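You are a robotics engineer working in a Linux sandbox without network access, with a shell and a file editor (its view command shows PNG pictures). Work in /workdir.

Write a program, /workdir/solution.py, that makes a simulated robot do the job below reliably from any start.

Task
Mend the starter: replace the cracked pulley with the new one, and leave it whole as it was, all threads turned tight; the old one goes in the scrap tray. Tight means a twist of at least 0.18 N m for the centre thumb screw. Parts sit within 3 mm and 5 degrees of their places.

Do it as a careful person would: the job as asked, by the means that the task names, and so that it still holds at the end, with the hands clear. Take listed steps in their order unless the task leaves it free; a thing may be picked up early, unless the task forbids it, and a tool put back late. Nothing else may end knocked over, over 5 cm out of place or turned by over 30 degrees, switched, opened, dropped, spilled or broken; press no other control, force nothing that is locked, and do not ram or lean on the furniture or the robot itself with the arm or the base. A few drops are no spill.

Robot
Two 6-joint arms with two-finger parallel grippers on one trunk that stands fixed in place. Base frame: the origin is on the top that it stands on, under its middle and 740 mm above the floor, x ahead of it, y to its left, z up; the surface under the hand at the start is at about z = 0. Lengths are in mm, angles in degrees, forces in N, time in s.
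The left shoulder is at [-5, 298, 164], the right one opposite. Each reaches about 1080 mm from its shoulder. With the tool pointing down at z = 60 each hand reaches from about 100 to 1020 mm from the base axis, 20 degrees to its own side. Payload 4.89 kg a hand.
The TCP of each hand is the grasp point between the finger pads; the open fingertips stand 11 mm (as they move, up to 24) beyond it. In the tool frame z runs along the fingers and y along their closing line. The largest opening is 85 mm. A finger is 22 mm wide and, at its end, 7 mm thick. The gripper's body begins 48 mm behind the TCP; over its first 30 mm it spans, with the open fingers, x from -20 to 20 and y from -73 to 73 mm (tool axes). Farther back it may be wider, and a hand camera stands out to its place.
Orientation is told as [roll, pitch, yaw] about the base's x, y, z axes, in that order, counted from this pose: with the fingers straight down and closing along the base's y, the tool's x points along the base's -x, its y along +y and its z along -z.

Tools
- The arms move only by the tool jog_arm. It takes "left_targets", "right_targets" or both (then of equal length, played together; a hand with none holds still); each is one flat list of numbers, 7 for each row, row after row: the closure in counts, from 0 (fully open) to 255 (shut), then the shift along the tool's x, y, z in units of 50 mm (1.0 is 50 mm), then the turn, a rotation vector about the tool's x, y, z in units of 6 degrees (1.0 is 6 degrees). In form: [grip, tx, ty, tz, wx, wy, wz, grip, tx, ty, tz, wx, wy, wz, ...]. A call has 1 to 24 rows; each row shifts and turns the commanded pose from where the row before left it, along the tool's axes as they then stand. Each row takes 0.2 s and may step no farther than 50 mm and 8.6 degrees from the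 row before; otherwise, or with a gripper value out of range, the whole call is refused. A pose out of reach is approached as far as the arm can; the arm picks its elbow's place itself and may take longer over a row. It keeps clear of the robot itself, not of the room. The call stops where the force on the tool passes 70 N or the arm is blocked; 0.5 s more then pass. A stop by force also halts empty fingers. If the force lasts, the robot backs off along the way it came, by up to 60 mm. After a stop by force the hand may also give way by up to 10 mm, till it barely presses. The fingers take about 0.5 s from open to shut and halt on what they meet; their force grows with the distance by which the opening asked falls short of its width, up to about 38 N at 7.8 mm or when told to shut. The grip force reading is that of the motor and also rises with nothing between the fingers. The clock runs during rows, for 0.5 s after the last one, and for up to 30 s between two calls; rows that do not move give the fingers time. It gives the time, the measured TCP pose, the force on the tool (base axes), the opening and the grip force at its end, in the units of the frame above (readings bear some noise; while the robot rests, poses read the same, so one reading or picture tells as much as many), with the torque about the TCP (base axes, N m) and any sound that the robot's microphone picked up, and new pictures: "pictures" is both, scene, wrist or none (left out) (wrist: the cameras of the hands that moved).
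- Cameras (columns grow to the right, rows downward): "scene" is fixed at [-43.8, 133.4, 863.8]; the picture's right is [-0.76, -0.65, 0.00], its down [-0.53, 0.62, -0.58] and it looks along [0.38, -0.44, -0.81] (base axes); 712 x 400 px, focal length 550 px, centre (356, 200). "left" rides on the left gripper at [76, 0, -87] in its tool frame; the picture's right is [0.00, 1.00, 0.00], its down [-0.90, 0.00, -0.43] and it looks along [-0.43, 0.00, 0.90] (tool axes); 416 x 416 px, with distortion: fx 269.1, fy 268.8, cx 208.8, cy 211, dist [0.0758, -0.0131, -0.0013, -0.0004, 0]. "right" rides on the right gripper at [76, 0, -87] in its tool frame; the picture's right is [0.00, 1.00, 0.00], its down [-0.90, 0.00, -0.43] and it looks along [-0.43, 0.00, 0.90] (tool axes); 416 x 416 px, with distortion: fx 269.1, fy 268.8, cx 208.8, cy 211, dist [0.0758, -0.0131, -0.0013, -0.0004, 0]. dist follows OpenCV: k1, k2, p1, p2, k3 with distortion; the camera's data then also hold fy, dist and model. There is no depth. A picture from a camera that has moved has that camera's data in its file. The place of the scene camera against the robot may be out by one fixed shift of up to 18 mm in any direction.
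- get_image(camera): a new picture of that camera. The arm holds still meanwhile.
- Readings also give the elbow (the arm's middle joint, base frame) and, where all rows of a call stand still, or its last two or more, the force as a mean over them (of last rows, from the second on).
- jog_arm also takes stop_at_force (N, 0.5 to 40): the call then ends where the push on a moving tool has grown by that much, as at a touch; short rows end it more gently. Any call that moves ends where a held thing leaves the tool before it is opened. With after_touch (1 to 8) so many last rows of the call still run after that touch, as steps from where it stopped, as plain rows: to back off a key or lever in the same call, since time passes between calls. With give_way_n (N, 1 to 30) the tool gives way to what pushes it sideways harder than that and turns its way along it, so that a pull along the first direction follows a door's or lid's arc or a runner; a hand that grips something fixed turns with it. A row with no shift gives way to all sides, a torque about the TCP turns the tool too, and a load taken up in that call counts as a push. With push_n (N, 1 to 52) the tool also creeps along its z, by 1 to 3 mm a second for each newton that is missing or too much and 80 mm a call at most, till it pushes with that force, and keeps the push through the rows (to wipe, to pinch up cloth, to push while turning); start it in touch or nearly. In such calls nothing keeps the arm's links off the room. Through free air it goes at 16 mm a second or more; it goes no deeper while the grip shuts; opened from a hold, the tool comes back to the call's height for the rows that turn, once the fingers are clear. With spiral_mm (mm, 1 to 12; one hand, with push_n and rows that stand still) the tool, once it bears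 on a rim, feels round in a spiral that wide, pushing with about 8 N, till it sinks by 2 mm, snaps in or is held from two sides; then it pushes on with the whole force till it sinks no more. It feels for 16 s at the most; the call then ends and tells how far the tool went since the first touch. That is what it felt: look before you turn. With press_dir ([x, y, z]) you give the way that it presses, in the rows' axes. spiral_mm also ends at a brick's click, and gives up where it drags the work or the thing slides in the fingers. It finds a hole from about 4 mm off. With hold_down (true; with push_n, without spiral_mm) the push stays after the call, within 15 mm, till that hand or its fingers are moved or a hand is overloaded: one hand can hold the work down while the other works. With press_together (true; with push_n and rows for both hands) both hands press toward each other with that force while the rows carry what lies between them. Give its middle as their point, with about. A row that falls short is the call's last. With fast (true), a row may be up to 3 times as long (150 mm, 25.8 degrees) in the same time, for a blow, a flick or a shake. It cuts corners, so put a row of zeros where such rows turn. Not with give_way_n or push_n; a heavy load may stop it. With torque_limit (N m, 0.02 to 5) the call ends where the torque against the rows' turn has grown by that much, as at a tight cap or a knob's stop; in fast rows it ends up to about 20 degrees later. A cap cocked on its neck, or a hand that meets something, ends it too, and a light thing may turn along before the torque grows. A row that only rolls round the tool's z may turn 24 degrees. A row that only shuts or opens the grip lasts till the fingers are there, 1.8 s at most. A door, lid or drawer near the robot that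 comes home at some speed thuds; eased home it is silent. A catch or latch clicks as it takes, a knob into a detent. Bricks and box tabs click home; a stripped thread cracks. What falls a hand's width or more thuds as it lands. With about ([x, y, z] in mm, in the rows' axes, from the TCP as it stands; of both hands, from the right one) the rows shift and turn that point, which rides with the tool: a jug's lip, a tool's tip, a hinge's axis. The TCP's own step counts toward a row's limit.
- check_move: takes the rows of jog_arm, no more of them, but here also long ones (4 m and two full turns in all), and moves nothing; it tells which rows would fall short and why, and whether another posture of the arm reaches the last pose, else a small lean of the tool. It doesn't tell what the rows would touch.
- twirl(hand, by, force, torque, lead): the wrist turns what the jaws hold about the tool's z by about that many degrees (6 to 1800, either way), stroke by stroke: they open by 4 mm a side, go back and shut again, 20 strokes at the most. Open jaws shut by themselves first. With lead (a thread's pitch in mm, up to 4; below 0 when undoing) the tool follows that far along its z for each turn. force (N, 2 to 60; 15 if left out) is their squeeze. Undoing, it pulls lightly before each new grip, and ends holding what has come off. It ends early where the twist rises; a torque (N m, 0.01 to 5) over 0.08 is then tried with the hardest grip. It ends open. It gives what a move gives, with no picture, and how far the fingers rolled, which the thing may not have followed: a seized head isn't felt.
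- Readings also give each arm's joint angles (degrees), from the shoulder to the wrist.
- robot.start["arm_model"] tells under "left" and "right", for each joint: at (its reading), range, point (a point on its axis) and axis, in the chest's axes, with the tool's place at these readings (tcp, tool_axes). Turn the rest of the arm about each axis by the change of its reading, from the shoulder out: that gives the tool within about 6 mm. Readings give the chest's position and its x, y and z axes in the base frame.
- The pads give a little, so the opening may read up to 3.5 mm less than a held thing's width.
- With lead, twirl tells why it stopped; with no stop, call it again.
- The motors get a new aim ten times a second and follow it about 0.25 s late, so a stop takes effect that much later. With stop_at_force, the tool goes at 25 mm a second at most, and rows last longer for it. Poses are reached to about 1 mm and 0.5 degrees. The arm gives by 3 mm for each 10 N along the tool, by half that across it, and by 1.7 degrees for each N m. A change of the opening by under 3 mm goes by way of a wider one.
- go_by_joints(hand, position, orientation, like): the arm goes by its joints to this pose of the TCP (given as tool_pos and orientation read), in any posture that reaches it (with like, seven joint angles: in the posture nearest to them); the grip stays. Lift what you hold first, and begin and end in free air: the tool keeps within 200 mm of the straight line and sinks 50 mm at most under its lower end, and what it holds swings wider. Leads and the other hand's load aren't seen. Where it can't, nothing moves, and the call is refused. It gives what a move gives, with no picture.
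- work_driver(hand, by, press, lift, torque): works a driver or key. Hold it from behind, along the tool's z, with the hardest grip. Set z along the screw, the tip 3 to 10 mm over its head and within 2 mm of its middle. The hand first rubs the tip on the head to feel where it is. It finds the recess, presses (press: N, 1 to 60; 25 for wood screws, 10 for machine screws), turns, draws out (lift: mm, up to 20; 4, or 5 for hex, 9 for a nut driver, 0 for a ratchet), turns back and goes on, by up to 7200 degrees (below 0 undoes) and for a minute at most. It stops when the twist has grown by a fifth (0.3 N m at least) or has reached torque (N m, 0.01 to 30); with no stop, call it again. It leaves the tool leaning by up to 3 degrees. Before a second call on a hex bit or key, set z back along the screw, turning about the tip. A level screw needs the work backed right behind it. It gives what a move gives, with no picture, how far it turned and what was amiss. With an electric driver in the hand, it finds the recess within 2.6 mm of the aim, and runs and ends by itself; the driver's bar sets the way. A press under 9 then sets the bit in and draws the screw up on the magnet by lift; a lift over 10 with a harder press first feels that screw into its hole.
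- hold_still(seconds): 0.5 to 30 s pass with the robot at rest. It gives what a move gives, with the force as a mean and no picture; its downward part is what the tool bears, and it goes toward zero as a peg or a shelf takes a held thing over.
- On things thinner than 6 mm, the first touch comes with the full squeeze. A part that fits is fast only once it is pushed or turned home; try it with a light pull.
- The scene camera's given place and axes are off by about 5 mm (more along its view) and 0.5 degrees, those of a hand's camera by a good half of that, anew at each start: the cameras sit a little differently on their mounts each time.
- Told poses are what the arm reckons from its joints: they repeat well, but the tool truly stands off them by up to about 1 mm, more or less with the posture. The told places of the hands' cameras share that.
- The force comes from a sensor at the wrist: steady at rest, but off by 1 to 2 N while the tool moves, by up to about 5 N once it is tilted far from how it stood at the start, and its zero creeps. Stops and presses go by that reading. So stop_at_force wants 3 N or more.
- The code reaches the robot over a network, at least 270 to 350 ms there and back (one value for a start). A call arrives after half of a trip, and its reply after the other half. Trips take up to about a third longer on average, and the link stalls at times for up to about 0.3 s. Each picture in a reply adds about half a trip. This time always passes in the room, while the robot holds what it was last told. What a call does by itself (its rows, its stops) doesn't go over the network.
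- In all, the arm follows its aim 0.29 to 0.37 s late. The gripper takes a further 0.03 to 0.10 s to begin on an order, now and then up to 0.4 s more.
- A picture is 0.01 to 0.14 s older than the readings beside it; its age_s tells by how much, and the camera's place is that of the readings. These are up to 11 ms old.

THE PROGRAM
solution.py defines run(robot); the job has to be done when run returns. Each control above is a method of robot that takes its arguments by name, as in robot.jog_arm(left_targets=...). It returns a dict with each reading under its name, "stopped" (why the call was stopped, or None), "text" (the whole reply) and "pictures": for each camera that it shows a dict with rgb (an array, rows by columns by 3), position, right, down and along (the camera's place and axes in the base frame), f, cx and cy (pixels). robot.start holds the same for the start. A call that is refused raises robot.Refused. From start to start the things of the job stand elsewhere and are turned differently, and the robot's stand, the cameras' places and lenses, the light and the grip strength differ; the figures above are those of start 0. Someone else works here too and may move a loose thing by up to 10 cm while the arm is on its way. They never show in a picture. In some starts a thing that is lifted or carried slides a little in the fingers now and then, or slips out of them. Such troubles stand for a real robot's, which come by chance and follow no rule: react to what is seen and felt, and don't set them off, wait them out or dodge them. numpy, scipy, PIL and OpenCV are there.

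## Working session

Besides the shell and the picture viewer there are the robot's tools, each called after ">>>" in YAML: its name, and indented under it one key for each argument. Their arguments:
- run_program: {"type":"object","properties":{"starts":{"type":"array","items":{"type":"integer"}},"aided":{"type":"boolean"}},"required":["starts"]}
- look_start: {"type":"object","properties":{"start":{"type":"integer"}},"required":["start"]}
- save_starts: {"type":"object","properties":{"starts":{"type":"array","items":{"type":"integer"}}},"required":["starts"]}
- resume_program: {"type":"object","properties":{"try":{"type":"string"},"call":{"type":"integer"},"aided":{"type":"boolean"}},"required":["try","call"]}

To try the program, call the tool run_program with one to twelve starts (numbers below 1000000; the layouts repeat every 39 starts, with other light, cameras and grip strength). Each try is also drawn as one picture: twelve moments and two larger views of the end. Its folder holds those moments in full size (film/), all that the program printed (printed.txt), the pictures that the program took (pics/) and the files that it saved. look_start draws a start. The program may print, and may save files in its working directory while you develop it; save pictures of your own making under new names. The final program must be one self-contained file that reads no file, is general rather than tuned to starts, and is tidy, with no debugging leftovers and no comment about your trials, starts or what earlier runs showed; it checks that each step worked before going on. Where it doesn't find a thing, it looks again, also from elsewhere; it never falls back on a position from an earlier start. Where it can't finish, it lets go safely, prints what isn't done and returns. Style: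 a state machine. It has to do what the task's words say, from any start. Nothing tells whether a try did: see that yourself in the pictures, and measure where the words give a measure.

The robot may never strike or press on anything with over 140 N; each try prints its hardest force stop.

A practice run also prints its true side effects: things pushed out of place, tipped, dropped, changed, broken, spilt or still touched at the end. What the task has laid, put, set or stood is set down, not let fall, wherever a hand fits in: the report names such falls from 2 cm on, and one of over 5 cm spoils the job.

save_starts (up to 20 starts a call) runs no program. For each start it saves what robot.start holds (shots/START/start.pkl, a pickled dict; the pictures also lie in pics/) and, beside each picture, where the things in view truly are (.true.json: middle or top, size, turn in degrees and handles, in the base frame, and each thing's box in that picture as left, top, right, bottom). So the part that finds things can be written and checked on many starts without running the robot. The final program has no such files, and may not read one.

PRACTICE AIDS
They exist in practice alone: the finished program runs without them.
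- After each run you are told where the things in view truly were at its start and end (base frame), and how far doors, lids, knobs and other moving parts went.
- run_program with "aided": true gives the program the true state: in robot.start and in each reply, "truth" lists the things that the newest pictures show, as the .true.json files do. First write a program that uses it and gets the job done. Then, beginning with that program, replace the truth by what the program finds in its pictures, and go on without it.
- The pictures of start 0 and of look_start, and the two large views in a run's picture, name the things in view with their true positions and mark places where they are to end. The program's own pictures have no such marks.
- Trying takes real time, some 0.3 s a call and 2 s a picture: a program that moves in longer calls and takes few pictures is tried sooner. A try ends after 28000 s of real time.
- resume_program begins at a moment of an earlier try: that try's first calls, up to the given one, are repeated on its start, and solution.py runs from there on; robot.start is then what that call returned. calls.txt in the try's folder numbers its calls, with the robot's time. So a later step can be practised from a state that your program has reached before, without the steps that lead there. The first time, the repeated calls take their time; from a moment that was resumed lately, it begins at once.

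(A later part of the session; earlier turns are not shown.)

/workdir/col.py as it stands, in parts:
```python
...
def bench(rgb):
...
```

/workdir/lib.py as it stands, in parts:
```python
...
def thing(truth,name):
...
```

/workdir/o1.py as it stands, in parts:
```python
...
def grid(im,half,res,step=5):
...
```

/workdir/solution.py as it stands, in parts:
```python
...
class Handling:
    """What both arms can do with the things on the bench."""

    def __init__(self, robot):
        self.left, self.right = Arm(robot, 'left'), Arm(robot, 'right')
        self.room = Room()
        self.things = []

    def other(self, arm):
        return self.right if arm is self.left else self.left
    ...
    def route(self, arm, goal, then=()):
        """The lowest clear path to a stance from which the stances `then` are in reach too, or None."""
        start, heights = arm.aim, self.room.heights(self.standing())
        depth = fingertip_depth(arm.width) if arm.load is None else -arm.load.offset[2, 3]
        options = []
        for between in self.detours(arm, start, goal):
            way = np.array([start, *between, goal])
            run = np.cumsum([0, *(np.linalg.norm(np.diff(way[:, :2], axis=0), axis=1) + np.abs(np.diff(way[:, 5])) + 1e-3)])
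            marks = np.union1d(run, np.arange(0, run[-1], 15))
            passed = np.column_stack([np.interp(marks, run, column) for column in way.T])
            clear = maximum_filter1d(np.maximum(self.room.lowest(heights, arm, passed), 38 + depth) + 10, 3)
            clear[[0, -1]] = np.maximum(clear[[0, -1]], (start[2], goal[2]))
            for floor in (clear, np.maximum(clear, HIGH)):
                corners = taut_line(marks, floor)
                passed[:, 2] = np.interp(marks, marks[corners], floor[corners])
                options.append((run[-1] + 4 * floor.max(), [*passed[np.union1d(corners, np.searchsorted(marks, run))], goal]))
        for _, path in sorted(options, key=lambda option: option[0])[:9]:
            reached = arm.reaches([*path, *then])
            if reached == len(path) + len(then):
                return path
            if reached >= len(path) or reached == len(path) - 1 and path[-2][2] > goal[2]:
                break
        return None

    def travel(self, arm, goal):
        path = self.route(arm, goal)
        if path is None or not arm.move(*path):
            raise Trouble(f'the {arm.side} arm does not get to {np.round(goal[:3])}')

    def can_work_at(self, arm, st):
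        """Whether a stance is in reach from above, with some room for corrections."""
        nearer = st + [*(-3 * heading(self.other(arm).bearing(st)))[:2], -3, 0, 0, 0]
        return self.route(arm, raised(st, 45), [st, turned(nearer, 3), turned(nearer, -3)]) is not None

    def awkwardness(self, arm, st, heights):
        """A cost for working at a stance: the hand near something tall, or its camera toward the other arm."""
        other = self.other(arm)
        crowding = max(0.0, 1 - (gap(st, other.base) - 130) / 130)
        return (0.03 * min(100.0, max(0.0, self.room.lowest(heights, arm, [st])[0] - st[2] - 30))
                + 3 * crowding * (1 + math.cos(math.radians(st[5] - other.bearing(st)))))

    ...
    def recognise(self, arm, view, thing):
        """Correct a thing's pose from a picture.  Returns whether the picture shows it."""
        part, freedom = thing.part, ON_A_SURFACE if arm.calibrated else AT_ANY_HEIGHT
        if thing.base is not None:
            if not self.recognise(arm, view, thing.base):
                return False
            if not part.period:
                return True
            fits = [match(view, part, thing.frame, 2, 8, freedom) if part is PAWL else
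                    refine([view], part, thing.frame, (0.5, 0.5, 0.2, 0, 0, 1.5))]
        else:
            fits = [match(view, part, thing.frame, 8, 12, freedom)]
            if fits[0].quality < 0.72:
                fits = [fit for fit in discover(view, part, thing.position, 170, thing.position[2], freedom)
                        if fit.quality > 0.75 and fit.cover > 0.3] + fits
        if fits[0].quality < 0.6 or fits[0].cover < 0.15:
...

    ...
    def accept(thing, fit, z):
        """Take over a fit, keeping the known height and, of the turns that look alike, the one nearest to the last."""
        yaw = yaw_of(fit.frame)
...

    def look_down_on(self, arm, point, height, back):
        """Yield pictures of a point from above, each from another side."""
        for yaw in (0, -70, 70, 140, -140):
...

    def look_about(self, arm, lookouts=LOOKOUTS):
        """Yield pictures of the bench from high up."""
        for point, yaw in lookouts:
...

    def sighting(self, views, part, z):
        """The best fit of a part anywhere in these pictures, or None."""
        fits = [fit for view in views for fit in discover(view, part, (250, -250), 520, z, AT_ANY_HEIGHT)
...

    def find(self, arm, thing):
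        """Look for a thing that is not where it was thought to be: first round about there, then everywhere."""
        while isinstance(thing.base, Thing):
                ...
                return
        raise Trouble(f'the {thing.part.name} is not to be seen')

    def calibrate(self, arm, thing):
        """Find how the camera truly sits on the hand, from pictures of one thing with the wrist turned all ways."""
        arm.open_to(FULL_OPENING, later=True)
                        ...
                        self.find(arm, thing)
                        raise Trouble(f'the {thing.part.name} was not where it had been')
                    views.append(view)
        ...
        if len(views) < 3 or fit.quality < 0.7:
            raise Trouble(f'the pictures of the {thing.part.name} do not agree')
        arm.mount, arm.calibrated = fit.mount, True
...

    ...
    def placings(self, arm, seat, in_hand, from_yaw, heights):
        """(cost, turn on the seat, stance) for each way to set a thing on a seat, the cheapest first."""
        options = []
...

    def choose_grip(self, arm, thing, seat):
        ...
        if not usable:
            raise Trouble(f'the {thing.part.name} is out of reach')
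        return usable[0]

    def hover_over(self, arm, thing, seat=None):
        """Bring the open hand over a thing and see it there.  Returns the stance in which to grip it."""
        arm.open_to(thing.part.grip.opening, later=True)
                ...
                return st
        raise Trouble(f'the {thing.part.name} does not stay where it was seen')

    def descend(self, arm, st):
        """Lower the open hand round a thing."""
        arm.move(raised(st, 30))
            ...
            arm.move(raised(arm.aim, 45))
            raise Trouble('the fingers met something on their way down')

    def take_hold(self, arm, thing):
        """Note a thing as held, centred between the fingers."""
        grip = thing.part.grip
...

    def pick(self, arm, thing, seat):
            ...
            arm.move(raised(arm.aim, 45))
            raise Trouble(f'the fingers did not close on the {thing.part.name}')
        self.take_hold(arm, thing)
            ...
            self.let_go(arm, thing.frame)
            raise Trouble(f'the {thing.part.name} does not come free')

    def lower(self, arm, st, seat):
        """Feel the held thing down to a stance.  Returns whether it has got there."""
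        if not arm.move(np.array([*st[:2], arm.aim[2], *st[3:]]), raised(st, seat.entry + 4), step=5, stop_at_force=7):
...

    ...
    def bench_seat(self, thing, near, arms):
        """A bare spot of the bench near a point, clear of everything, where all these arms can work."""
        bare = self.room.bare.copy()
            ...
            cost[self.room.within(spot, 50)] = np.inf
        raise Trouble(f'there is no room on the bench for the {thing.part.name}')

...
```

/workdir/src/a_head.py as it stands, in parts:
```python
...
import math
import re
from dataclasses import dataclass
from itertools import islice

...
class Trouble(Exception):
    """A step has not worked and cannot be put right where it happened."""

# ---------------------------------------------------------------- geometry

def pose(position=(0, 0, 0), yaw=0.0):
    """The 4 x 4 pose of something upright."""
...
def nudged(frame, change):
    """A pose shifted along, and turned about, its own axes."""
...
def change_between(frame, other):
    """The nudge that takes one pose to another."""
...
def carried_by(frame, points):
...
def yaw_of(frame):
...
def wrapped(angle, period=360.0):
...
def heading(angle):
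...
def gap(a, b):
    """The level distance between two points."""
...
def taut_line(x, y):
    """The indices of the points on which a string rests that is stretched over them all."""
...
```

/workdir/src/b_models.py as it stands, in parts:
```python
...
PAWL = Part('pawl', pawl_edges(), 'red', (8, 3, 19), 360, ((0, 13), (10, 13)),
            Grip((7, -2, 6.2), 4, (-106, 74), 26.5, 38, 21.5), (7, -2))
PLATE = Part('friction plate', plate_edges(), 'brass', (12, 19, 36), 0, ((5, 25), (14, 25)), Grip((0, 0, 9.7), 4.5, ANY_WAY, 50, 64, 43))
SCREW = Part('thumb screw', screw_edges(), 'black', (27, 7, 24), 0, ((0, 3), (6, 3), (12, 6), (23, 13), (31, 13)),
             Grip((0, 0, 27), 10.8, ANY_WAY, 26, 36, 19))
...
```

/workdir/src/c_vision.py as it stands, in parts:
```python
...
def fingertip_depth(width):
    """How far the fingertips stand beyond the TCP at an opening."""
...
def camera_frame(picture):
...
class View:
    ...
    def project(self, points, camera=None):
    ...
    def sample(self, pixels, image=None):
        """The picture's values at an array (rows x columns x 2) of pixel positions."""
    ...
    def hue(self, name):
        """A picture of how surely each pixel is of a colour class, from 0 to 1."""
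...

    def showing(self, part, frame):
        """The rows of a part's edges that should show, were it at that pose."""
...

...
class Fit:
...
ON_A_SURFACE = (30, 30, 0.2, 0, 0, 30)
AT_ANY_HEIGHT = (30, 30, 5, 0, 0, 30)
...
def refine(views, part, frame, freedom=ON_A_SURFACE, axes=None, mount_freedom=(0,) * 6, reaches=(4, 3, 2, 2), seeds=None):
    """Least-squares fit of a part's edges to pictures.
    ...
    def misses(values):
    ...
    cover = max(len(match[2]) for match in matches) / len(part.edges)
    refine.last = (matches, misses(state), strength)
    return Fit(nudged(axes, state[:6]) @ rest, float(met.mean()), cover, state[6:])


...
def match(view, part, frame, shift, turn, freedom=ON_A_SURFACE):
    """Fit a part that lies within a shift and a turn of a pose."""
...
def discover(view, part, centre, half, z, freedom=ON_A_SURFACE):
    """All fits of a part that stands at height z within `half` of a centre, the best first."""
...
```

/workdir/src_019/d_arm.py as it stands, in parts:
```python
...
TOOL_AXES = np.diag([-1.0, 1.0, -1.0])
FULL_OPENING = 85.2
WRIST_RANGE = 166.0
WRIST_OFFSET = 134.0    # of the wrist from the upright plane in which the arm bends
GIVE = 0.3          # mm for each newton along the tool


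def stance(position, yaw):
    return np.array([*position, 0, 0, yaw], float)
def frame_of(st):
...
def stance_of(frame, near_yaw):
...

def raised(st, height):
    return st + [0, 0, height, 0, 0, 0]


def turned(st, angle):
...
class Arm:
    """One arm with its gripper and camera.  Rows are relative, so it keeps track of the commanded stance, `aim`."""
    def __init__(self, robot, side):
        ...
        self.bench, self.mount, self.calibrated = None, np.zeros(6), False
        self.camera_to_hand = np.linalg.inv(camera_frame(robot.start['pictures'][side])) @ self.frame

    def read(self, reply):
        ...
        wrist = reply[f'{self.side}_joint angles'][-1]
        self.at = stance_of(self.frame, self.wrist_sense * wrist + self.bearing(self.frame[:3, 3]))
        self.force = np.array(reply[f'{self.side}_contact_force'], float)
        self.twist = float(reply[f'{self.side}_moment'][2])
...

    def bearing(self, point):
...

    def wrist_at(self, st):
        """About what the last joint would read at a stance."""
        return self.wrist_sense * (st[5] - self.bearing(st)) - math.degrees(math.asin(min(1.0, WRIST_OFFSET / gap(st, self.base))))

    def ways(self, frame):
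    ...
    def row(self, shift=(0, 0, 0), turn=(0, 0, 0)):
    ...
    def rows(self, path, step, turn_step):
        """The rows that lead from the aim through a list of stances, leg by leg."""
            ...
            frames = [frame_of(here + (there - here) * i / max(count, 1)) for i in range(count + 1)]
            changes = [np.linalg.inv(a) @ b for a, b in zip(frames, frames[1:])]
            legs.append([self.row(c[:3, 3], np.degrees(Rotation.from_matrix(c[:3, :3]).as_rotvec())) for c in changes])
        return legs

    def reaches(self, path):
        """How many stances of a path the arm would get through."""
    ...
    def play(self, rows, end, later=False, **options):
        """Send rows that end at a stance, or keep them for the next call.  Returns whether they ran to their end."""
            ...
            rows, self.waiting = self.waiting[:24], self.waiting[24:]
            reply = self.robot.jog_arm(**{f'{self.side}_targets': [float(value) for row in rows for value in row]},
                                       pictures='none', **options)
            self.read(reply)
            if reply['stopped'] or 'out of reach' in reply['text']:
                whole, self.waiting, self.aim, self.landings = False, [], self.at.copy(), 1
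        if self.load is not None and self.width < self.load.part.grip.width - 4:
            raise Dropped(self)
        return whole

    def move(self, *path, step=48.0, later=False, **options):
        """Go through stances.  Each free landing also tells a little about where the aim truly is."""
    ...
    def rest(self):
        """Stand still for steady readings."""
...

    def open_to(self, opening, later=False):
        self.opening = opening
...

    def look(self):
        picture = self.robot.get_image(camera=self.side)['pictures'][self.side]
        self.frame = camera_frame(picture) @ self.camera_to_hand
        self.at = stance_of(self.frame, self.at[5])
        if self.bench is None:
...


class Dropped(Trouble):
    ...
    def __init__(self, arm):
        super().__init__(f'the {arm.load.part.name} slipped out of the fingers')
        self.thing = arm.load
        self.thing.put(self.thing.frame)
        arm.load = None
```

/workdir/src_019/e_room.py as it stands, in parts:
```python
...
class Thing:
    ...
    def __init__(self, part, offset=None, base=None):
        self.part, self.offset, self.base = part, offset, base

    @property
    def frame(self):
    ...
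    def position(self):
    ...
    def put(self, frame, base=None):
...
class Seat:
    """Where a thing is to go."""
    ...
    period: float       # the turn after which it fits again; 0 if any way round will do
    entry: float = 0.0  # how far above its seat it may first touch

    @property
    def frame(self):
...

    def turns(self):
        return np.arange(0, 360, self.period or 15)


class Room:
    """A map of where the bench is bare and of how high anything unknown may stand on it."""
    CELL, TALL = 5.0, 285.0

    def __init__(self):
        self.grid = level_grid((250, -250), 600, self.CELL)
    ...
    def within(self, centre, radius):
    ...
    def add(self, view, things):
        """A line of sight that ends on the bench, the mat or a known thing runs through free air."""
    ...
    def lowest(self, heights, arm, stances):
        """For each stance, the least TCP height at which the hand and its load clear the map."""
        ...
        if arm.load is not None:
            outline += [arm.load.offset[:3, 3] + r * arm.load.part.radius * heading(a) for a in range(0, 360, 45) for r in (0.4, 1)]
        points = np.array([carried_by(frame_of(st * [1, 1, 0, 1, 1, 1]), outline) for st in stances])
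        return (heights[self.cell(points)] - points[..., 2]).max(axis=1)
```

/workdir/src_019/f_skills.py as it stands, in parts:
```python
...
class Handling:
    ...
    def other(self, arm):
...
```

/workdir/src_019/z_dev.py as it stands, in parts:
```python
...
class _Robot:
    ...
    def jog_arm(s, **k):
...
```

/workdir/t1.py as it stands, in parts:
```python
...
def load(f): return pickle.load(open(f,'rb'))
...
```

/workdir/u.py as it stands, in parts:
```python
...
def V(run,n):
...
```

```bash
cd /workdir && python - <<'E'
p='src/d_arm.py'; s=open(p).read()
s=s.replace('''WRIST_OFFSET = 134.0    # of the wrist from the upright plane in which the arm bends
GIVE = 0.3          # mm for each newton along the tool
''','''WRIST_OFFSET = 134.0    # of the wrist from the upright plane in which the arm bends
WRIST_HEIGHT = 242.0    # of the wrist over the TCP
GIVE = 0.3              # mm for each newton along the tool
HAND_OUTLINE = [(x, y, z) for x, y, z in ((40, 0, 60), (0, 63, 40), (0, -63, 40), (-88, 0, 87))]
'''.replace('[(x, y, z) for x, y, z in ((40, 0, 60), (0, 63, 40), (0, -63, 40), (-88, 0, 87))]','((40, 0, 60), (0, 63, 40), (0, -63, 40), (-88, 0, 87))'))
s=s.replace('''        self.camera_to_hand = np.linalg.inv(camera_frame(robot.start['pictures'][side])) @ self.frame
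''','''        self.camera_to_hand, self.looks = np.linalg.inv(camera_frame(robot.start['pictures'][side])) @ self.frame, 0
''')
s=s.replace('''        self.at = stance_of(self.frame, self.wrist_sense * wrist + self.bearing(self.frame[:3, 3]))
''','''        self.at = stance_of(self.frame, self.wrist_sense * wrist + self.bearing(self.frame[:3, 3]))
''')
s=s.replace('''    def wrist_at(self, st):
        """About what the last joint would read at a stance."""
        return self.wrist_sense * (st[5] - self.bearing(st)) - math.degrees(math.asin(min(1.0, WRIST_OFFSET / gap(st, self.base))))
''','''    def swing_at(self, st):
        """The direction of the plane in which the arm bends at a stance, and where its wrist is then."""
        wrist = carried_by(frame_of(st), (0, 0, WRIST_HEIGHT))
        return self.bearing(wrist) + self.wrist_sense * math.degrees(math.asin(min(1.0, WRIST_OFFSET / gap(wrist, self.base)))), wrist

    def wrist_at(self, st):
        """About what the last joint would read at a stance."""
        return self.wrist_sense * (st[5] - self.swing_at(st)[0])

    def may_stand(self, st, other):
        """A rough and lenient test of a stance against the arm's reach and the other arm's foot."""
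        swing, wrist = self.swing_at(st)
        radius = gap(wrist, self.base)
        return (radius > 230 and math.hypot(math.sqrt(radius ** 2 - WRIST_OFFSET ** 2) - 100, wrist[2] - self.base[2]) < 818
                and abs(swing) < 170 and abs(st[5] - swing) < 175
                and all(gap(point, other.base) > 92 for point in carried_by(frame_of(st), HAND_OUTLINE)))
''')
s=s.replace('''            changes = [np.linalg.inv(a) @ b for a, b in zip(frames, frames[1:])]
            legs.append([self.row(c[:3, 3], np.degrees(Rotation.from_matrix(c[:3, :3]).as_rotvec())) for c in changes])
''','''            legs.append([self.row(*np.split(change_between(a, b), 2)) for a, b in zip(frames, frames[1:])])
''')
s=s.replace('''    def open_to(''','''    def ease(self):
        """Stop pushing, with the next call."""
        self.move(raised(self.aim, max(0.0, self.at[2] - 0.3 - self.aim[2])), later=True)

    def open_to(''')
s=s.replace('''        self.frame = camera_frame(picture) @ self.camera_to_hand
''','''        told, self.looks = camera_frame(picture), self.looks + 1
        self.camera_to_hand = nudged(self.camera_to_hand, change_between(told @ self.camera_to_hand, self.frame) / self.looks)
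        self.frame = told @ self.camera_to_hand
''')
s=s.replace('''        self.thing = arm.load
        self.thing.put(self.thing.frame)
        arm.load = None
''','''        arm.load.put(arm.load.frame)
        arm.load.astray, arm.load = True, None
''')
open(p,'w').write(s)
E
grep -n "WRIST_OFFSET\|wrist_at" src/*.py | cut -c1-150; python - <<'E'
import pickle,numpy as np
for f in ('a_head','b_models','c_vision','d_arm'): exec(open(f'/workdir/src/{f}.py').read())
class R: pass
for s in (0,1,2):
    r=R(); r.start=pickle.load(open(f'/workdir/shots/{s}/start.pkl','rb'))
    for side in ('left','right'):
        a=Arm(r,side); print(side,a.base,a.at.round(1),a.swing_at(a.at)[0],a.wrist_at(a.at),r.start[side+'_joint angles'])
E
```

```text
src/d_arm.py:8:WRIST_OFFSET = 134.0    # of the wrist from the upright plane in which the arm bends
src/d_arm.py:65:        return self.bearing(wrist) + self.wrist_sense * math.degrees(math.asin(min(1.0, WRIST_OFFSET / gap(wrist, self.base)))), wrist
src/d_arm.py:67:    def wrist_at(self, st):
src/d_arm.py:75:        return (radius > 230 and math.hypot(math.sqrt(radius ** 2 - WRIST_OFFSET ** 2) - 100, wrist[2] - self.base[2]) < 818
src/d_arm.py:82:        return [st for st in (turned(nearest, a) for a in (-360, 0, 360)) if abs(self.wrist_at(st)) < WRIST_RANGE]
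src/f_skills.py:152:        wrists = sorted((-130, -65, 0, 65, 130), reverse=arm.wrist_at(arm.at) > 0)
src/f_skills.py:154:            yaw = arm.wrist_sense * (wrist - arm.wrist_at(stance(thing.position, 0)))
src/g_job.py:66:            sweep = [s for s in (turned(st, sense * a) for a in range(12, 290, 12)) if abs(arm.wrist_at(s)) < WRIST_RANGE]
left [ 60.1 419.9 164. ] [ 5.606e+02 -1.600e+00  3.016e+02  0.000e+00  1.000e-01  0.000e+00] -28.2677969426784 28.267796942678412 [28.2, 20.5, 0.0, 72.1, 92.6, 90.0, 28.3]
right [  60.1 -420.1  164. ] [ 1.483e+02 -7.924e+02  2.711e+02  0.000e+00  0.000e+00 -1.000e-01] -97.1734452508646 -97.0734452508646 [-97.1, -17.8, 0.0, 115.9, 98.1, 90.0, -97.0]
left [ 59.9 420.2 163.8] [ 3.836e+02 -6.300e+01  3.216e+02  0.000e+00 -1.000e-01 -0.000e+00] -42.89016581314753 42.890165813147526 [42.8, 10.0, 0.0, 82.8, 92.9, 90.0, 42.9]
right [  59.9 -419.8  163.8] [ 4.031e+02 -4.876e+02  2.500e+02  0.000e+00 -1.000e-01 -0.000e+00] -33.738741420441755 -33.738741420441755 [-33.7, -22.7, 0.0, 122.1, 99.5, 90.0, -33.7]
left [ 60.  420.1 164. ] [ 5.614e+02 -4.200e+00  3.287e+02 -1.000e-01 -1.000e-01 -0.000e+00] -28.452292828991837 28.45220556248492 [28.5, 20.8, 0.0, 67.9, 88.7, 90.0, 28.5]
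right [  60.  -419.9  164. ] [ 2.083e+02 -9.125e+02  3.212e+02  1.000e-01  0.000e+00 -0.000e+00] -88.34510743966021 -88.3451074396602 [-88.3, 0.7, 0.0, 93.0, 93.7, 90.0, -88.4]
```

```bash
cd /workdir && python - <<'E'
p='src/d_arm.py'; s=open(p).read()
s=s.replace('''            reply = self.robot.jog_arm(**{f'{self.side}_targets': [float(value) for row in rows for value in row]},
                                       pictures='none', **options)
            self.read(reply)
''','''            try:
                reply = self.robot.jog_arm(**{f'{self.side}_targets': [float(value) for row in rows for value in row]},
                                           pictures='none', **options)
            except self.robot.Refused as refusal:
                self.waiting, self.aim = [], self.at.copy()
                raise Trouble(f'a move was refused: {refusal}') from None
            self.read(reply)
''')
s=s.replace('''def raised(''','''def lean_of(frame):
    """How far a frame is turned about its y axis from the upright."""
    return math.degrees(math.atan2(-frame[2, 0], frame[2, 2]))


def raised(''')
open(p,'w').write(s)

p='src/e_room.py'; s=open(p).read()
s=s.replace('''        self.part, self.offset, self.base = part, offset, base
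''','''        self.part, self.offset, self.base = part, offset, base
        self.astray = False     # it has fallen, or may have
''')
s=s.replace('''    def turns(self):
        return np.arange(0, 360, self.period or 15)
''','''    def turns(self):
        return np.arange(0, 360, self.period or 15)

    def holds(self, thing):
        if thing.in_hand or thing.astray:
            return False
        change = change_between(self.frame, thing.frame)
        return np.linalg.norm(change[:3]) < self.play and (not self.period or abs(wrapped(change[5], self.period)) < 3.5)
''')
s=s.replace('''    entry: float = 0.0  # how far above its seat it may first touch
''','''    entry: float = 0.0  # how far above its seat it may first touch
    play: float = 2.5   # how far from it it may end
''')
s=s.replace('''            outline += [arm.load.offset[:3, 3] + r * arm.load.part.radius * heading(a) for a in range(0, 360, 45) for r in (0.4, 1)]
''','''            part = arm.load.part
            outline += [*carried_by(arm.load.offset, [r * part.radius * heading(a) + [0, 0, z] for a in range(0, 360, 45)
                                                      for r, z in ((0.4, 0), (1, 0), (1, part.height))])]
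''')
open(p,'w').write(s)
E
cat > src/f_skills.py <<'E'
# ---------------------------------------------------------------- finding, picking and placing

HIGH = 330.0        # a TCP height that clears everything on the bench
LOW_THINGS = 38.0   # what is no higher may be missing from the map
HOVER = 45.0        # over a grip, to look at the thing
PARKING = {'left': (-20, 450), 'right': (-150, 520)}        # bearing and distance from the arm's foot
LOOKOUTS = {'left': [((280, 60), -90), ((280, -120), -90), ((280, -300), -90), ((470, -260), -90),
                     ((200, -150), -150), ((420, -420), -90), ((450, -50), 0), ((250, 100), -170)],
            'right': [((200, -740), 30), ((340, -600), 60), ((380, -400), 90), ((300, -190), 130), ((480, -650), 90), ((470, -200), 130)]}


def grip_frame(thing, turn, lean):
    """The hand's frame for a grip: turned against the thing, and leaning about its closing line.

    The more it leans, the nearer to the pads' low corners it holds the thing, so that these go no deeper.
    """
    grip = thing.part.grip
    across = nudged(thing.frame, [*grip.point, 0, 0, turn])
    sine, cosine = abs(math.sin(math.radians(lean))), math.cos(math.radians(lean))
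    aside = np.clip(11 - (grip.depth - 2 * cosine) / max(sine, 1e-6), 0, 9)
    height = (grip.depth - (11 - aside) * sine) / cosine
    return nudged(nudged(across, [0, 0, 0, 0, lean - lean_of(across), 0]),
                  [-math.copysign(aside, lean), 0, fingertip_depth(grip.width) - height, 0, 0, 0])


class Handling:
    """What both arms can do with the things on the bench."""

    def __init__(self, robot):
        self.left, self.right = Arm(robot, 'left'), Arm(robot, 'right')
        self.room = Room()
        self.things = []

    def other(self, arm):
        return self.right if arm is self.left else self.left

    def standing(self):
        return [thing for thing in self.things if not thing.in_hand]

    # ---- getting about

    def detours(self, arm, start, goal):
        """Ways from one stance to another, as the stances between: straight, by a place to turn, or round the arm's foot."""
        ways = [[], [stance(start[:3], goal[5])], [stance(goal[:3], start[5])]]
        middle = (start[:3] + goal[:3]) / 2
        for away in (90, 170):
            aside = middle + away * heading(self.other(arm).bearing(middle))
            ways.append([stance(aside, start[5]), stance(aside, goal[5])])
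        first, sweep = arm.bearing(start), arm.bearing(goal) - arm.bearing(start)
        near, far = gap(start, arm.base), gap(goal, arm.base)
        for radius in ((near + far) / 2, 265, 300) if abs(sweep) > 30 else ():
            ways.append([stance(arm.base + np.interp(t, (0, 0.25, 0.75, 1), (near, radius, radius, far)) * heading(first + t * sweep),
                                start[5] + t * (goal[5] - start[5])) for t in np.linspace(0, 1, math.ceil(abs(sweep) / 20) + 1)[1:-1]])
        return ways

    def route(self, arm, goal, then=()):
        """The lowest clear path to a stance from which the stances `then` are in reach too, or None."""
        start, other = arm.aim, self.other(arm)
        if not all(arm.may_stand(st, other) for st in (goal, *then)):
            return None
        heights = self.room.heights(self.standing()).clip(LOW_THINGS)
        options = []
        for between in self.detours(arm, start, goal):
            way = np.array([start, *between, goal])
            run = np.cumsum([0, *(np.linalg.norm(np.diff(way[:, :2], axis=0), axis=1) + np.linalg.norm(np.diff(way[:, 3:], axis=0), axis=1) + 1e-3)])
            marks = np.union1d(run, np.arange(0, run[-1], 15))
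            passed = np.column_stack([np.interp(marks, run, column) for column in way.T])
            clear = maximum_filter1d(self.room.lowest(heights, arm, passed) + 10, 3)
            clear[[0, -1]] = np.maximum(clear[[0, -1]], (start[2], goal[2]))
            for floor in (clear, np.maximum(clear, HIGH))[:1 + (clear.min() < HIGH)]:
                corners = taut_line(marks, floor)
                passed[:, 2] = np.interp(marks, marks[corners], floor[corners])
                options.append((run[-1] + 4 * floor.max(), passed.copy(), np.union1d(corners, np.searchsorted(marks, run))))
        paths = ([*passed[corners], goal] for _, passed, corners in sorted(options, key=lambda option: option[0])
                 if all(arm.may_stand(st, other) for st in passed[1:]))
        for path in islice(paths, 8):
            reached = arm.reaches([*path, *then])
            if reached == len(path) + len(then):
                return path
            if reached >= len(path) or reached == len(path) - 1 and path[-2][2] > goal[2]:
                break
        return None

    def travel(self, arm, goal):
        path = self.route(arm, goal)
        if path is None or not arm.move(*path):
            raise Trouble(f'the {arm.side} arm does not get to {np.round(goal[:3])}')

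    def park(self, arm):
        bearing, distance = PARKING[arm.side]
        self.travel(arm, stance([*(arm.base + distance * heading(bearing))[:2], HIGH], arm.at[5] + bearing - arm.bearing(arm.at)))

    def can_work_at(self, arm, st):
        """Whether a stance is in reach from above, with some room for corrections."""
        inward = heading(self.other(arm).bearing(st) if arm is self.left else arm.bearing(st))
        nearer = st + [*(-3 * inward[:2]), -3, 0, 0, 0]
        return self.route(arm, raised(st, HOVER), [st, turned(nearer, 3), turned(nearer, -3)]) is not None

    def awkwardness(self, arm, st, heights):
        """A cost for working at a stance: the hand near something tall, or its camera toward the other arm."""
        other = self.other(arm)
        crowding = max(0.0, 1 - (gap(st, other.base) - 130) / 130)
        return (0.03 * min(100.0, max(0.0, self.room.lowest(heights, arm, [st])[0] - st[2] - 30))
                + 3 * crowding * (1 + math.cos(math.radians(st[5] - other.bearing(st)))))

    # ---- looking

    def recognise(self, arm, view, thing):
        """Correct a thing's pose from a picture.  Returns whether the picture shows it."""
        part, freedom = thing.part, ON_A_SURFACE if arm.calibrated else AT_ANY_HEIGHT
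        if thing.base is not None:
            if not self.recognise(arm, view, thing.base):
                return False
            if not part.period:
                return view.shows(part, thing.frame)
            fits = [match(view, part, thing.frame, 2, 8, freedom) if part is PAWL else
                    refine([view], part, thing.frame, (0.5, 0.5, 0.2, 0, 0, 1.5))]
        else:
            fits = [match(view, part, thing.frame, 8, 12, freedom)]
            if fits[0].quality < 0.72:
                fits = [fit for fit in discover(view, part, thing.position, 170, thing.position[2], freedom)
                        if fit.quality > 0.75 and fit.cover > 0.3] + fits
        if fits[0].quality < 0.6 or fits[0].cover < 0.15:
            return False
        self.accept(thing, fits[0], thing.position[2])
        return True

    @staticmethod
    def accept(thing, fit, z):
        """Take over a fit, keeping the known height and, of the turns that look alike, the one nearest to the last."""
        yaw = yaw_of(fit.frame)
        if thing.offset is not None:
            yaw = yaw_of(thing.frame) + (wrapped(yaw - yaw_of(thing.frame), thing.part.period) if thing.part.period else 0)
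        thing.put(pose([*fit.frame[:2, 3], z], yaw), thing.base)

    def look_from(self, arm, position, yaw):
        """A picture with the hand upright at a place, or None if that is out of reach."""
        for st in sorted(arm.ways(pose(position, yaw)), key=lambda st: abs(st[5] - arm.at[5])):
            path = self.route(arm, st)
            if path is not None and arm.move(*path):
                return arm.look()
        return None

    def look_down_on(self, arm, point, height, back):
        """Yield pictures of a point from above, each from another side."""
        for yaw in arm.at[5] + np.array([0, -80, 80, 160, -160, -40, 40]):
            if view := self.look_from(arm, [*(point + back * heading(yaw))[:2], height], yaw):
                yield view

    def look_about(self, arm):
        """Yield pictures of the bench from high up."""
        for point, yaw in LOOKOUTS[arm.side]:
            if view := self.look_from(arm, [*point, HIGH], yaw):
                yield view

    @staticmethod
    def sighting(views, part, z):
        """The best fit of a part anywhere in these pictures, or None."""
        fits = [fit for view in views for fit in discover(view, part, (250, -250), 520, z, AT_ANY_HEIGHT)
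                if fit.quality > 0.75 and fit.cover > 0.22]
        return max(fits, default=None, key=lambda fit: sum(other.quality ** 4 * other.cover for other in fits
                                                           if gap(other.frame[:3, 3], fit.frame[:3, 3]) < 15))

    def scan(self, arm, wanted):
        """Look about until each wanted thing is seen, at the height given with it, and map the bench on the way."""
        views, missing = [], dict(wanted)
        for view in self.look_about(arm):
            views.append(view)
            if len(views) >= 4:
                for thing, z in list(missing.items()):
                    if fit := self.sighting(views, thing.part, z):
                        self.accept(thing, fit, missing.pop(thing))
                if not missing:
                    break
        if missing:
            raise Trouble('not to be seen: ' + ', '.join(thing.part.name for thing in missing))
        self.things += [thing for thing in wanted if thing not in self.things]
        for view in views:
            self.room.add(view, self.things)

    def find(self, arm, thing):
        """Look for a thing that is not where it was thought to be: first round about there, then everywhere."""
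        for height, back in ((150, 60), (270, 40)):
            for view in islice(self.look_down_on(arm, thing.position, height, back), 2):
                if self.recognise(arm, view, thing):
                    return
        bearer = thing
        while bearer.base is not None:
            bearer = bearer.base
        for view in self.look_about(arm):
            if fit := self.sighting([view], bearer.part, bearer.position[2]):
                moved = gap(fit.frame[:3, 3], bearer.position) > 15
                self.accept(bearer, fit, bearer.position[2])
                if moved:
                    return
                break
        thing.astray = thing.part.grip is not None
        raise Trouble(f'the {thing.part.name} is not to be seen')

    def calibrate(self, arm, thing):
        """Find how the camera truly sits on the hand, from pictures of one thing with the wrist turned all ways."""
        arm.open_to(FULL_OPENING, later=True)
        views, frames, places = [], [], [(0, 105), (55, 135), (25, 200)]
        wrists = sorted((-130, -65, 0, 65, 130), reverse=arm.wrist_at(arm.at) > 0)
        for index, wrist in enumerate(wrists):
            yaw = arm.wrist_sense * (wrist - arm.wrist_at(stance(thing.position, 0)))
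            for back, z in places[index % 2:] + places[:index % 2]:
                if view := self.look_from(arm, [*(thing.position + back * heading(yaw))[:2], z], yaw):
                    if not self.recognise(arm, view, thing):
                        self.find(arm, thing)
                        raise Trouble(f'the {thing.part.name} was not where it had been')
                    views.append(view)
                    frames.append(refine([view], thing.part, thing.frame, AT_ANY_HEIGHT, reaches=(8, 5, 3, 2)).frame)
                    break
        fit = refine(views, thing.part, thing.frame, (30, 30, 0.01, 0, 0, 30), mount_freedom=(2, 2, 4, 0.2, 0.2, 0.2), seeds=frames)
        if len(views) < 3 or fit.quality < 0.7:
            raise Trouble(f'the pictures of the {thing.part.name} do not agree')
        arm.mount, arm.calibrated = fit.mount, True
        self.accept(thing, fit, thing.position[2])

    @staticmethod
    def check_load(arm, view):
        """Measure how the held thing sits in the fingers; it may have slid down in them."""
        thing = arm.load
        axes = nudged(arm.frame, [0, 0, 5 - fingertip_depth(arm.width), 0, 0, 0])
        fits = [(refine([view], thing.part, pose((0, 0, -slid)) @ thing.frame, (0.7, 0.4, 0.7, 0, 0.5, 2), axes, reaches=(3, 2, 2)), slid)
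                for slid in np.arange(0, 14, 1.5)]
        fit, _ = max(fits, key=lambda pair: pair[0].quality - 0.015 * pair[1])
        if fit.quality > 0.4:
            thing.put(fit.frame, arm)
        return fit.quality

    # ---- picking and placing

    def placings(self, arm, seat, in_hand, from_yaw, heights):
        """(cost, turn on the seat, stance) for each way to set a thing on a seat, the cheapest first."""
        options = []
        for turn in seat.turns():
            for st in arm.ways(nudged(seat.frame, [0, 0, 0, 0, 0, turn]) @ np.linalg.inv(in_hand)):
                if arm.may_stand(st, self.other(arm)):
                    options.append((abs(st[5] - from_yaw) / 100 + self.awkwardness(arm, st, heights), turn, st))
        return sorted(options, key=lambda option: option[0])

    def choose_grip(self, arm, thing, seat):
        """The hand's turn, lean and stance to grip a thing, if possible such that it can be set on its seat as well."""
        heights, options = self.room.heights(), []
        for lean in (0, -12, 12):
            ends = None
            for turn in thing.part.grip.turns:
                hand = grip_frame(thing, turn, lean)
                for st in (st for st in arm.ways(hand) if arm.may_stand(st, self.other(arm))):
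                    if seat is not None and (ends is None or seat.period):
                        ends = self.placings(arm, seat, np.linalg.inv(hand) @ thing.frame, st[5], heights)
                    cost = abs(st[5] - arm.at[5]) / 100 + self.awkwardness(arm, st, heights) + abs(lean) / 4 + self.crowding(thing, st)
                    options.append((cost + (0 if seat is None else ends[0][0] if ends else 50), turn, lean, st, ends))
        fallback, hopeless = None, []
        for _, turn, lean, st, ends in sorted(options, key=lambda option: option[0]):
            if (fallback is None or ends and not any(ends is known for known in hopeless)) and self.can_work_at(arm, st):
                if seat is None or any(self.can_work_at(arm, end) for _, _, end in ends[:8]):
                    return turn, lean, st
                fallback = fallback or (turn, lean, st)
                hopeless.append(ends)
        if fallback is None:
            raise OutOfReach(f'the {thing.part.name} is out of reach')
        return fallback

    def crowding(self, thing, st):
        return 0.0

    def hover_over(self, arm, thing, seat=None):
        """Bring the open hand over a thing and see it there.  Returns the stance in which to grip it."""
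        arm.open_to(thing.part.grip.opening, later=True)
        for _ in range(4):
            turn, lean, planned = self.choose_grip(arm, thing, seat)
            self.travel(arm, raised(planned, HOVER))
            if not self.recognise(arm, arm.look(), thing):
                self.find(arm, thing)
                continue
            st = stance_of(grip_frame(thing, turn, lean), planned[5])
            if gap(st, planned) < 8 and abs(st[5] - planned[5]) < 8:
                return st
        raise Trouble(f'the {thing.part.name} does not stay where it was seen')

    @staticmethod
    def descend(arm, st):
        """Lower the open hand round a thing."""
        arm.move(raised(st, 30))
        if not arm.move(st, step=5, stop_at_force=7):
            arm.move(raised(arm.aim, HOVER))
            raise Trouble('the fingers met something on their way down')

    @staticmethod
    def take_hold(arm, thing):
        """Note a thing as held, centred between the fingers."""
        offset = np.linalg.inv(arm.frame) @ thing.frame
        offset[1, 3] -= carried_by(offset, thing.part.grip.point)[1]
        thing.offset, thing.base, arm.load = offset, arm, thing

    def pick(self, arm, thing, st):
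        """Grip a thing at a stance and lift it a little."""
        grip = thing.part.grip
        self.descend(arm, st)
        arm.open_to(grip.squeeze, later=True)
        arm.rest()
        if abs(arm.width - grip.width) > 2.5:
            arm.open_to(grip.opening, later=True)
            arm.move(raised(arm.aim, HOVER))
            raise Trouble(f'the fingers did not close on the {thing.part.name}')
        frame, base = thing.frame, thing.base
        self.take_hold(arm, thing)
        if not arm.move(raised(arm.aim, 12), step=4, stop_at_force=10):
            arm.move(st, step=4, stop_at_force=15)
            self.let_go(arm, frame, base)
            raise Trouble(f'the {thing.part.name} does not come free')

    @staticmethod
    def lower(arm, st, seat):
        """Feel the held thing down to a stance.  Returns whether it has got there."""
        if not arm.move(np.array([*st[:2], arm.aim[2], *st[3:]]), raised(st, seat.entry + 4), step=5, stop_at_force=7):
            return False
        free = arm.force[2]
        for depth in (2, 4.5, 7):
            if not arm.move(raised(st, -depth), step=1.3, stop_at_force=4) or arm.force[2] - free > 1.5:
                break
        for radius in (0, 0.8, 1.5) if seat.entry else ():
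            if arm.at[2] - st[2] < 2:
                break
            here = np.array([*st[:2], arm.aim[2], *st[3:]])
            twist = 2 * radius if seat.period else 0
            circle = [here + [*(radius * heading(a))[:2], 0, 0, 0, twist * math.sin(math.radians(2 * a))] for a in range(0, 450, 45)]
            arm.play(sum(arm.rows([here, *circle, here], 3, 4), []) + [arm.row()] * 6, here,
                     push_n=5, press_dir=[float(value) for value in -TOOL_AXES @ arm.frame[2, :3]])
            arm.aim[2] = arm.at[2] - 5 * GIVE
        return abs(arm.at[2] - st[2]) < (2 if seat.entry else 6)

    @staticmethod
    def let_go(arm, frame, base=None):
        thing, arm.load = arm.load, None
        thing.put(frame, base)
        arm.ease()
        arm.open_to(thing.part.grip.opening, later=True)
        arm.move(raised(arm.aim, HOVER))

    def place(self, arm, seat):
        """Set the held thing on a seat.  Returns whether that has worked; if not, the thing is still held."""
        thing = arm.load
        for _ in range(5):
            options = self.placings(arm, seat, thing.offset, arm.at[5], self.room.heights())
            turn, planned = next(((turn, st) for _, turn, st in options if self.can_work_at(arm, st)), (None, None))
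            if planned is None:
                return False
            hover = max(seat.entry + 12, LOW_THINGS + 10 - seat.frame[2, 3])
            self.travel(arm, raised(planned, hover))
            view = arm.look()
            self.check_load(arm, view)
            if seat.base is not None and not self.recognise(arm, view, seat.base):
                self.find(arm, seat.base)
                continue
            frame = nudged(seat.frame, [0, 0, 0, 0, 0, turn])
            st = stance_of(frame @ np.linalg.inv(thing.offset), planned[5])
            if gap(st, planned) > 8 or abs(st[5] - planned[5]) > 8:
                continue
            if self.lower(arm, st, seat):
                self.let_go(arm, frame, seat.base)
                return True
            arm.move(raised(st, hover), step=10)
            if seat.base is None:
                self.room.bare &= ~self.room.within(frame[:3, 3], thing.part.radius + 30)
                return False
        return False

    def bench_seat(self, thing, near, arms):
        """A bare spot of the bench near a point, clear of everything, where all these arms can work."""
        bare = self.room.bare.copy()
        for other in self.standing():
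            if other is not thing:
                bare &= ~self.room.within(other.position, other.part.radius + 5)
        room, from_tall = (cv2.distanceTransform(mask.astype(np.uint8), cv2.DIST_L2, 5) * Room.CELL for mask in (bare, self.room.height < 120))
        cost = np.linalg.norm(self.room.grid - near[:2], axis=2) + 2 * (150 - from_tall).clip(0) + 3 * (thing.part.radius + 35 - room).clip(0)
        for arm in (self.left, self.right):
            cost += 3 * ((310 if arm in arms else 240) - np.linalg.norm(self.room.grid - arm.base[:2], axis=2)).clip(0)
        cost += 3 * (200 - np.linalg.norm(self.room.grid, axis=2)).clip(0)
        cost[room < thing.part.radius + 15] = np.inf
        for _ in range(8):
            spot = self.room.grid[np.unravel_index(cost.argmin(), cost.shape)]
            if np.isfinite(cost.min()) and self.can_work_at(arms[0], stance([*spot, 25], arms[0].bearing(spot))):
                return Seat(None, pose([*spot, 0]), 0, play=10)
            cost[self.room.within(spot, 50)] = np.inf
        raise Trouble(f'there is no room on the bench for the {thing.part.name}')

    def resting_place(self, arm, thing):
        """Where a thing can be set down for a while."""
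        return self.bench_seat(thing, thing.position, [arm])

    def transfer(self, arm, thing, seat):
        """Take a thing to its seat and see that it is there.  If it won't go there, set it down to be gripped anew."""
        if seat.holds(thing):
            return
        if arm.load is not thing:
            self.pick(arm, thing, self.hover_over(arm, thing, seat))
        if not self.place(arm, seat):
            self.place(arm, self.resting_place(arm, thing))
            raise Trouble(f'the {thing.part.name} does not go into its place from this grip')
        if not self.recognise(arm, arm.look(), thing):
            self.find(arm, thing)
        if not seat.holds(thing):
            raise Trouble(f'the {thing.part.name} does not sit right')


E
python - <<'E'
p='/workdir/src/a_head.py'; s=open(p).read()
s=s.replace('''

# ---------------------------------------------------------------- geometry''','''

class OutOfReach(Trouble):
    """This arm cannot get at a thing."""


# ---------------------------------------------------------------- geometry''')
s=s.replace("import re\n","import re\nfrom collections import Counter\n")
open(p,'w').write(s)
p='/workdir/src/c_vision.py'; s=open(p).read()
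s=s.replace('''    def showing(self''','''    def shows(self, part, frame):
        """Whether a round part's outline or colour is there in the picture, at about that pose."""
        height, radius, _ = part.patch
        ring = carried_by(frame, [radius * heading(angle) + [0, 0, height] for angle in range(0, 360, 15)])
        return (refine([self], part, frame, (1, 1, 0.2, 0, 0, 0)).quality > 0.55
                or self.sample(self.project(ring)[None], self.hue(part.hue)).mean() > 0.6)

    def showing(self''')
s=s.replace("    refine.last = (matches, misses(state), strength)\n","")
open(p,'w').write(s)
E
cat > t5.py <<'E'
from u import *
for part in (SCREW,PLATE):
  for d in sorted(glob.glob('runs/019_start*')):
    run=d[5:]; out=[]; st=''; 
    for l in open(d+'/log.txt'):
        w=l.split()
        if w[1]=='STATE': st=w[2]
        if w[1]=='look' and (st in('undo_screw','tighten_screw','clear_the_left_arm') if part is SCREW else st in ('remove_plate','start_screw')):
            v=V(run,int(w[2]))
            if v.held and v.held[0] is part: continue
            fr=[f for p,f in v.things if p is part][0]
            if gap(fr[:3,3],v.hand[:3,3])>30 or fr[2,3]<20: continue
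            h,r,_=part.patch; ring=carried_by(fr,[r*heading(a)+[0,0,h] for a in range(0,360,15)])
            f=refine([v],part,fr,(1,1,.2,0,0,0))
            out.append('%s q%.2f h%.2f'%(st[:6],f.quality,v.sample(v.project(ring)[None],v.hue(part.hue)).mean()))
    print(part.name[:5],run[9:],' | '.join(out))
E
python t5.py
```

```text
thumb 0 undo_s q0.65 h1.00 | tighte q0.80 h0.01 | clear_ q0.75 h1.00
thumb 1 
thumb 10 
thumb 11 undo_s q0.70 h1.00 | tighte q0.85 h0.44 | clear_ q0.70 h1.00
thumb 2 undo_s q0.20 h1.00
thumb 3 undo_s q0.60 h1.00
thumb 4 undo_s q0.68 h1.00 | tighte q0.90 h0.56 | clear_ q0.47 h1.00
thumb 5 undo_s q0.82 h1.00 | tighte q0.75 h0.75 | clear_ q0.82 h1.00
thumb 6 undo_s q0.78 h1.00
thumb 7 undo_s q0.25 h1.00 | tighte q0.65 h1.00 | clear_ q0.33 h1.00
thumb 8 undo_s q0.72 h1.00 | tighte q0.82 h0.36 | clear_ q0.68 h1.00
thumb 9 
frict 0 remove q0.74 h0.82 | start_ q0.87 h0.67 | start_ q0.89 h0.62
frict 1 
frict 10 
frict 11 remove q0.68 h1.00 | start_ q0.89 h0.87
frict 2 remove q0.59 h0.88
frict 3 remove q0.65 h0.85
frict 4 remove q0.67 h0.96 | start_ q0.92 h0.85
frict 5 remove q0.64 h1.00 | start_ q0.98 h0.85
frict 6 remove q0.86 h1.00 | remove q0.19 h0.32 | remove q0.14 h0.50 | remove q0.17 h0.35 | remove q0.12 h0.37 | remove q0.13 h0.35 | remove q0.13 h0.51 | remove q0.15 h0.36 | remove q0.15 h0.36 | remove q0.17 h0.46 | remove q0.13 h0.36 | remove q0.12 h0.36 | remove q0.10 h0.33
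frict 7 remove q0.79 h0.99 | start_ q0.86 h0.80
frict 8 remove q0.64 h0.84 | start_ q0.86 h0.60
frict 9 
```

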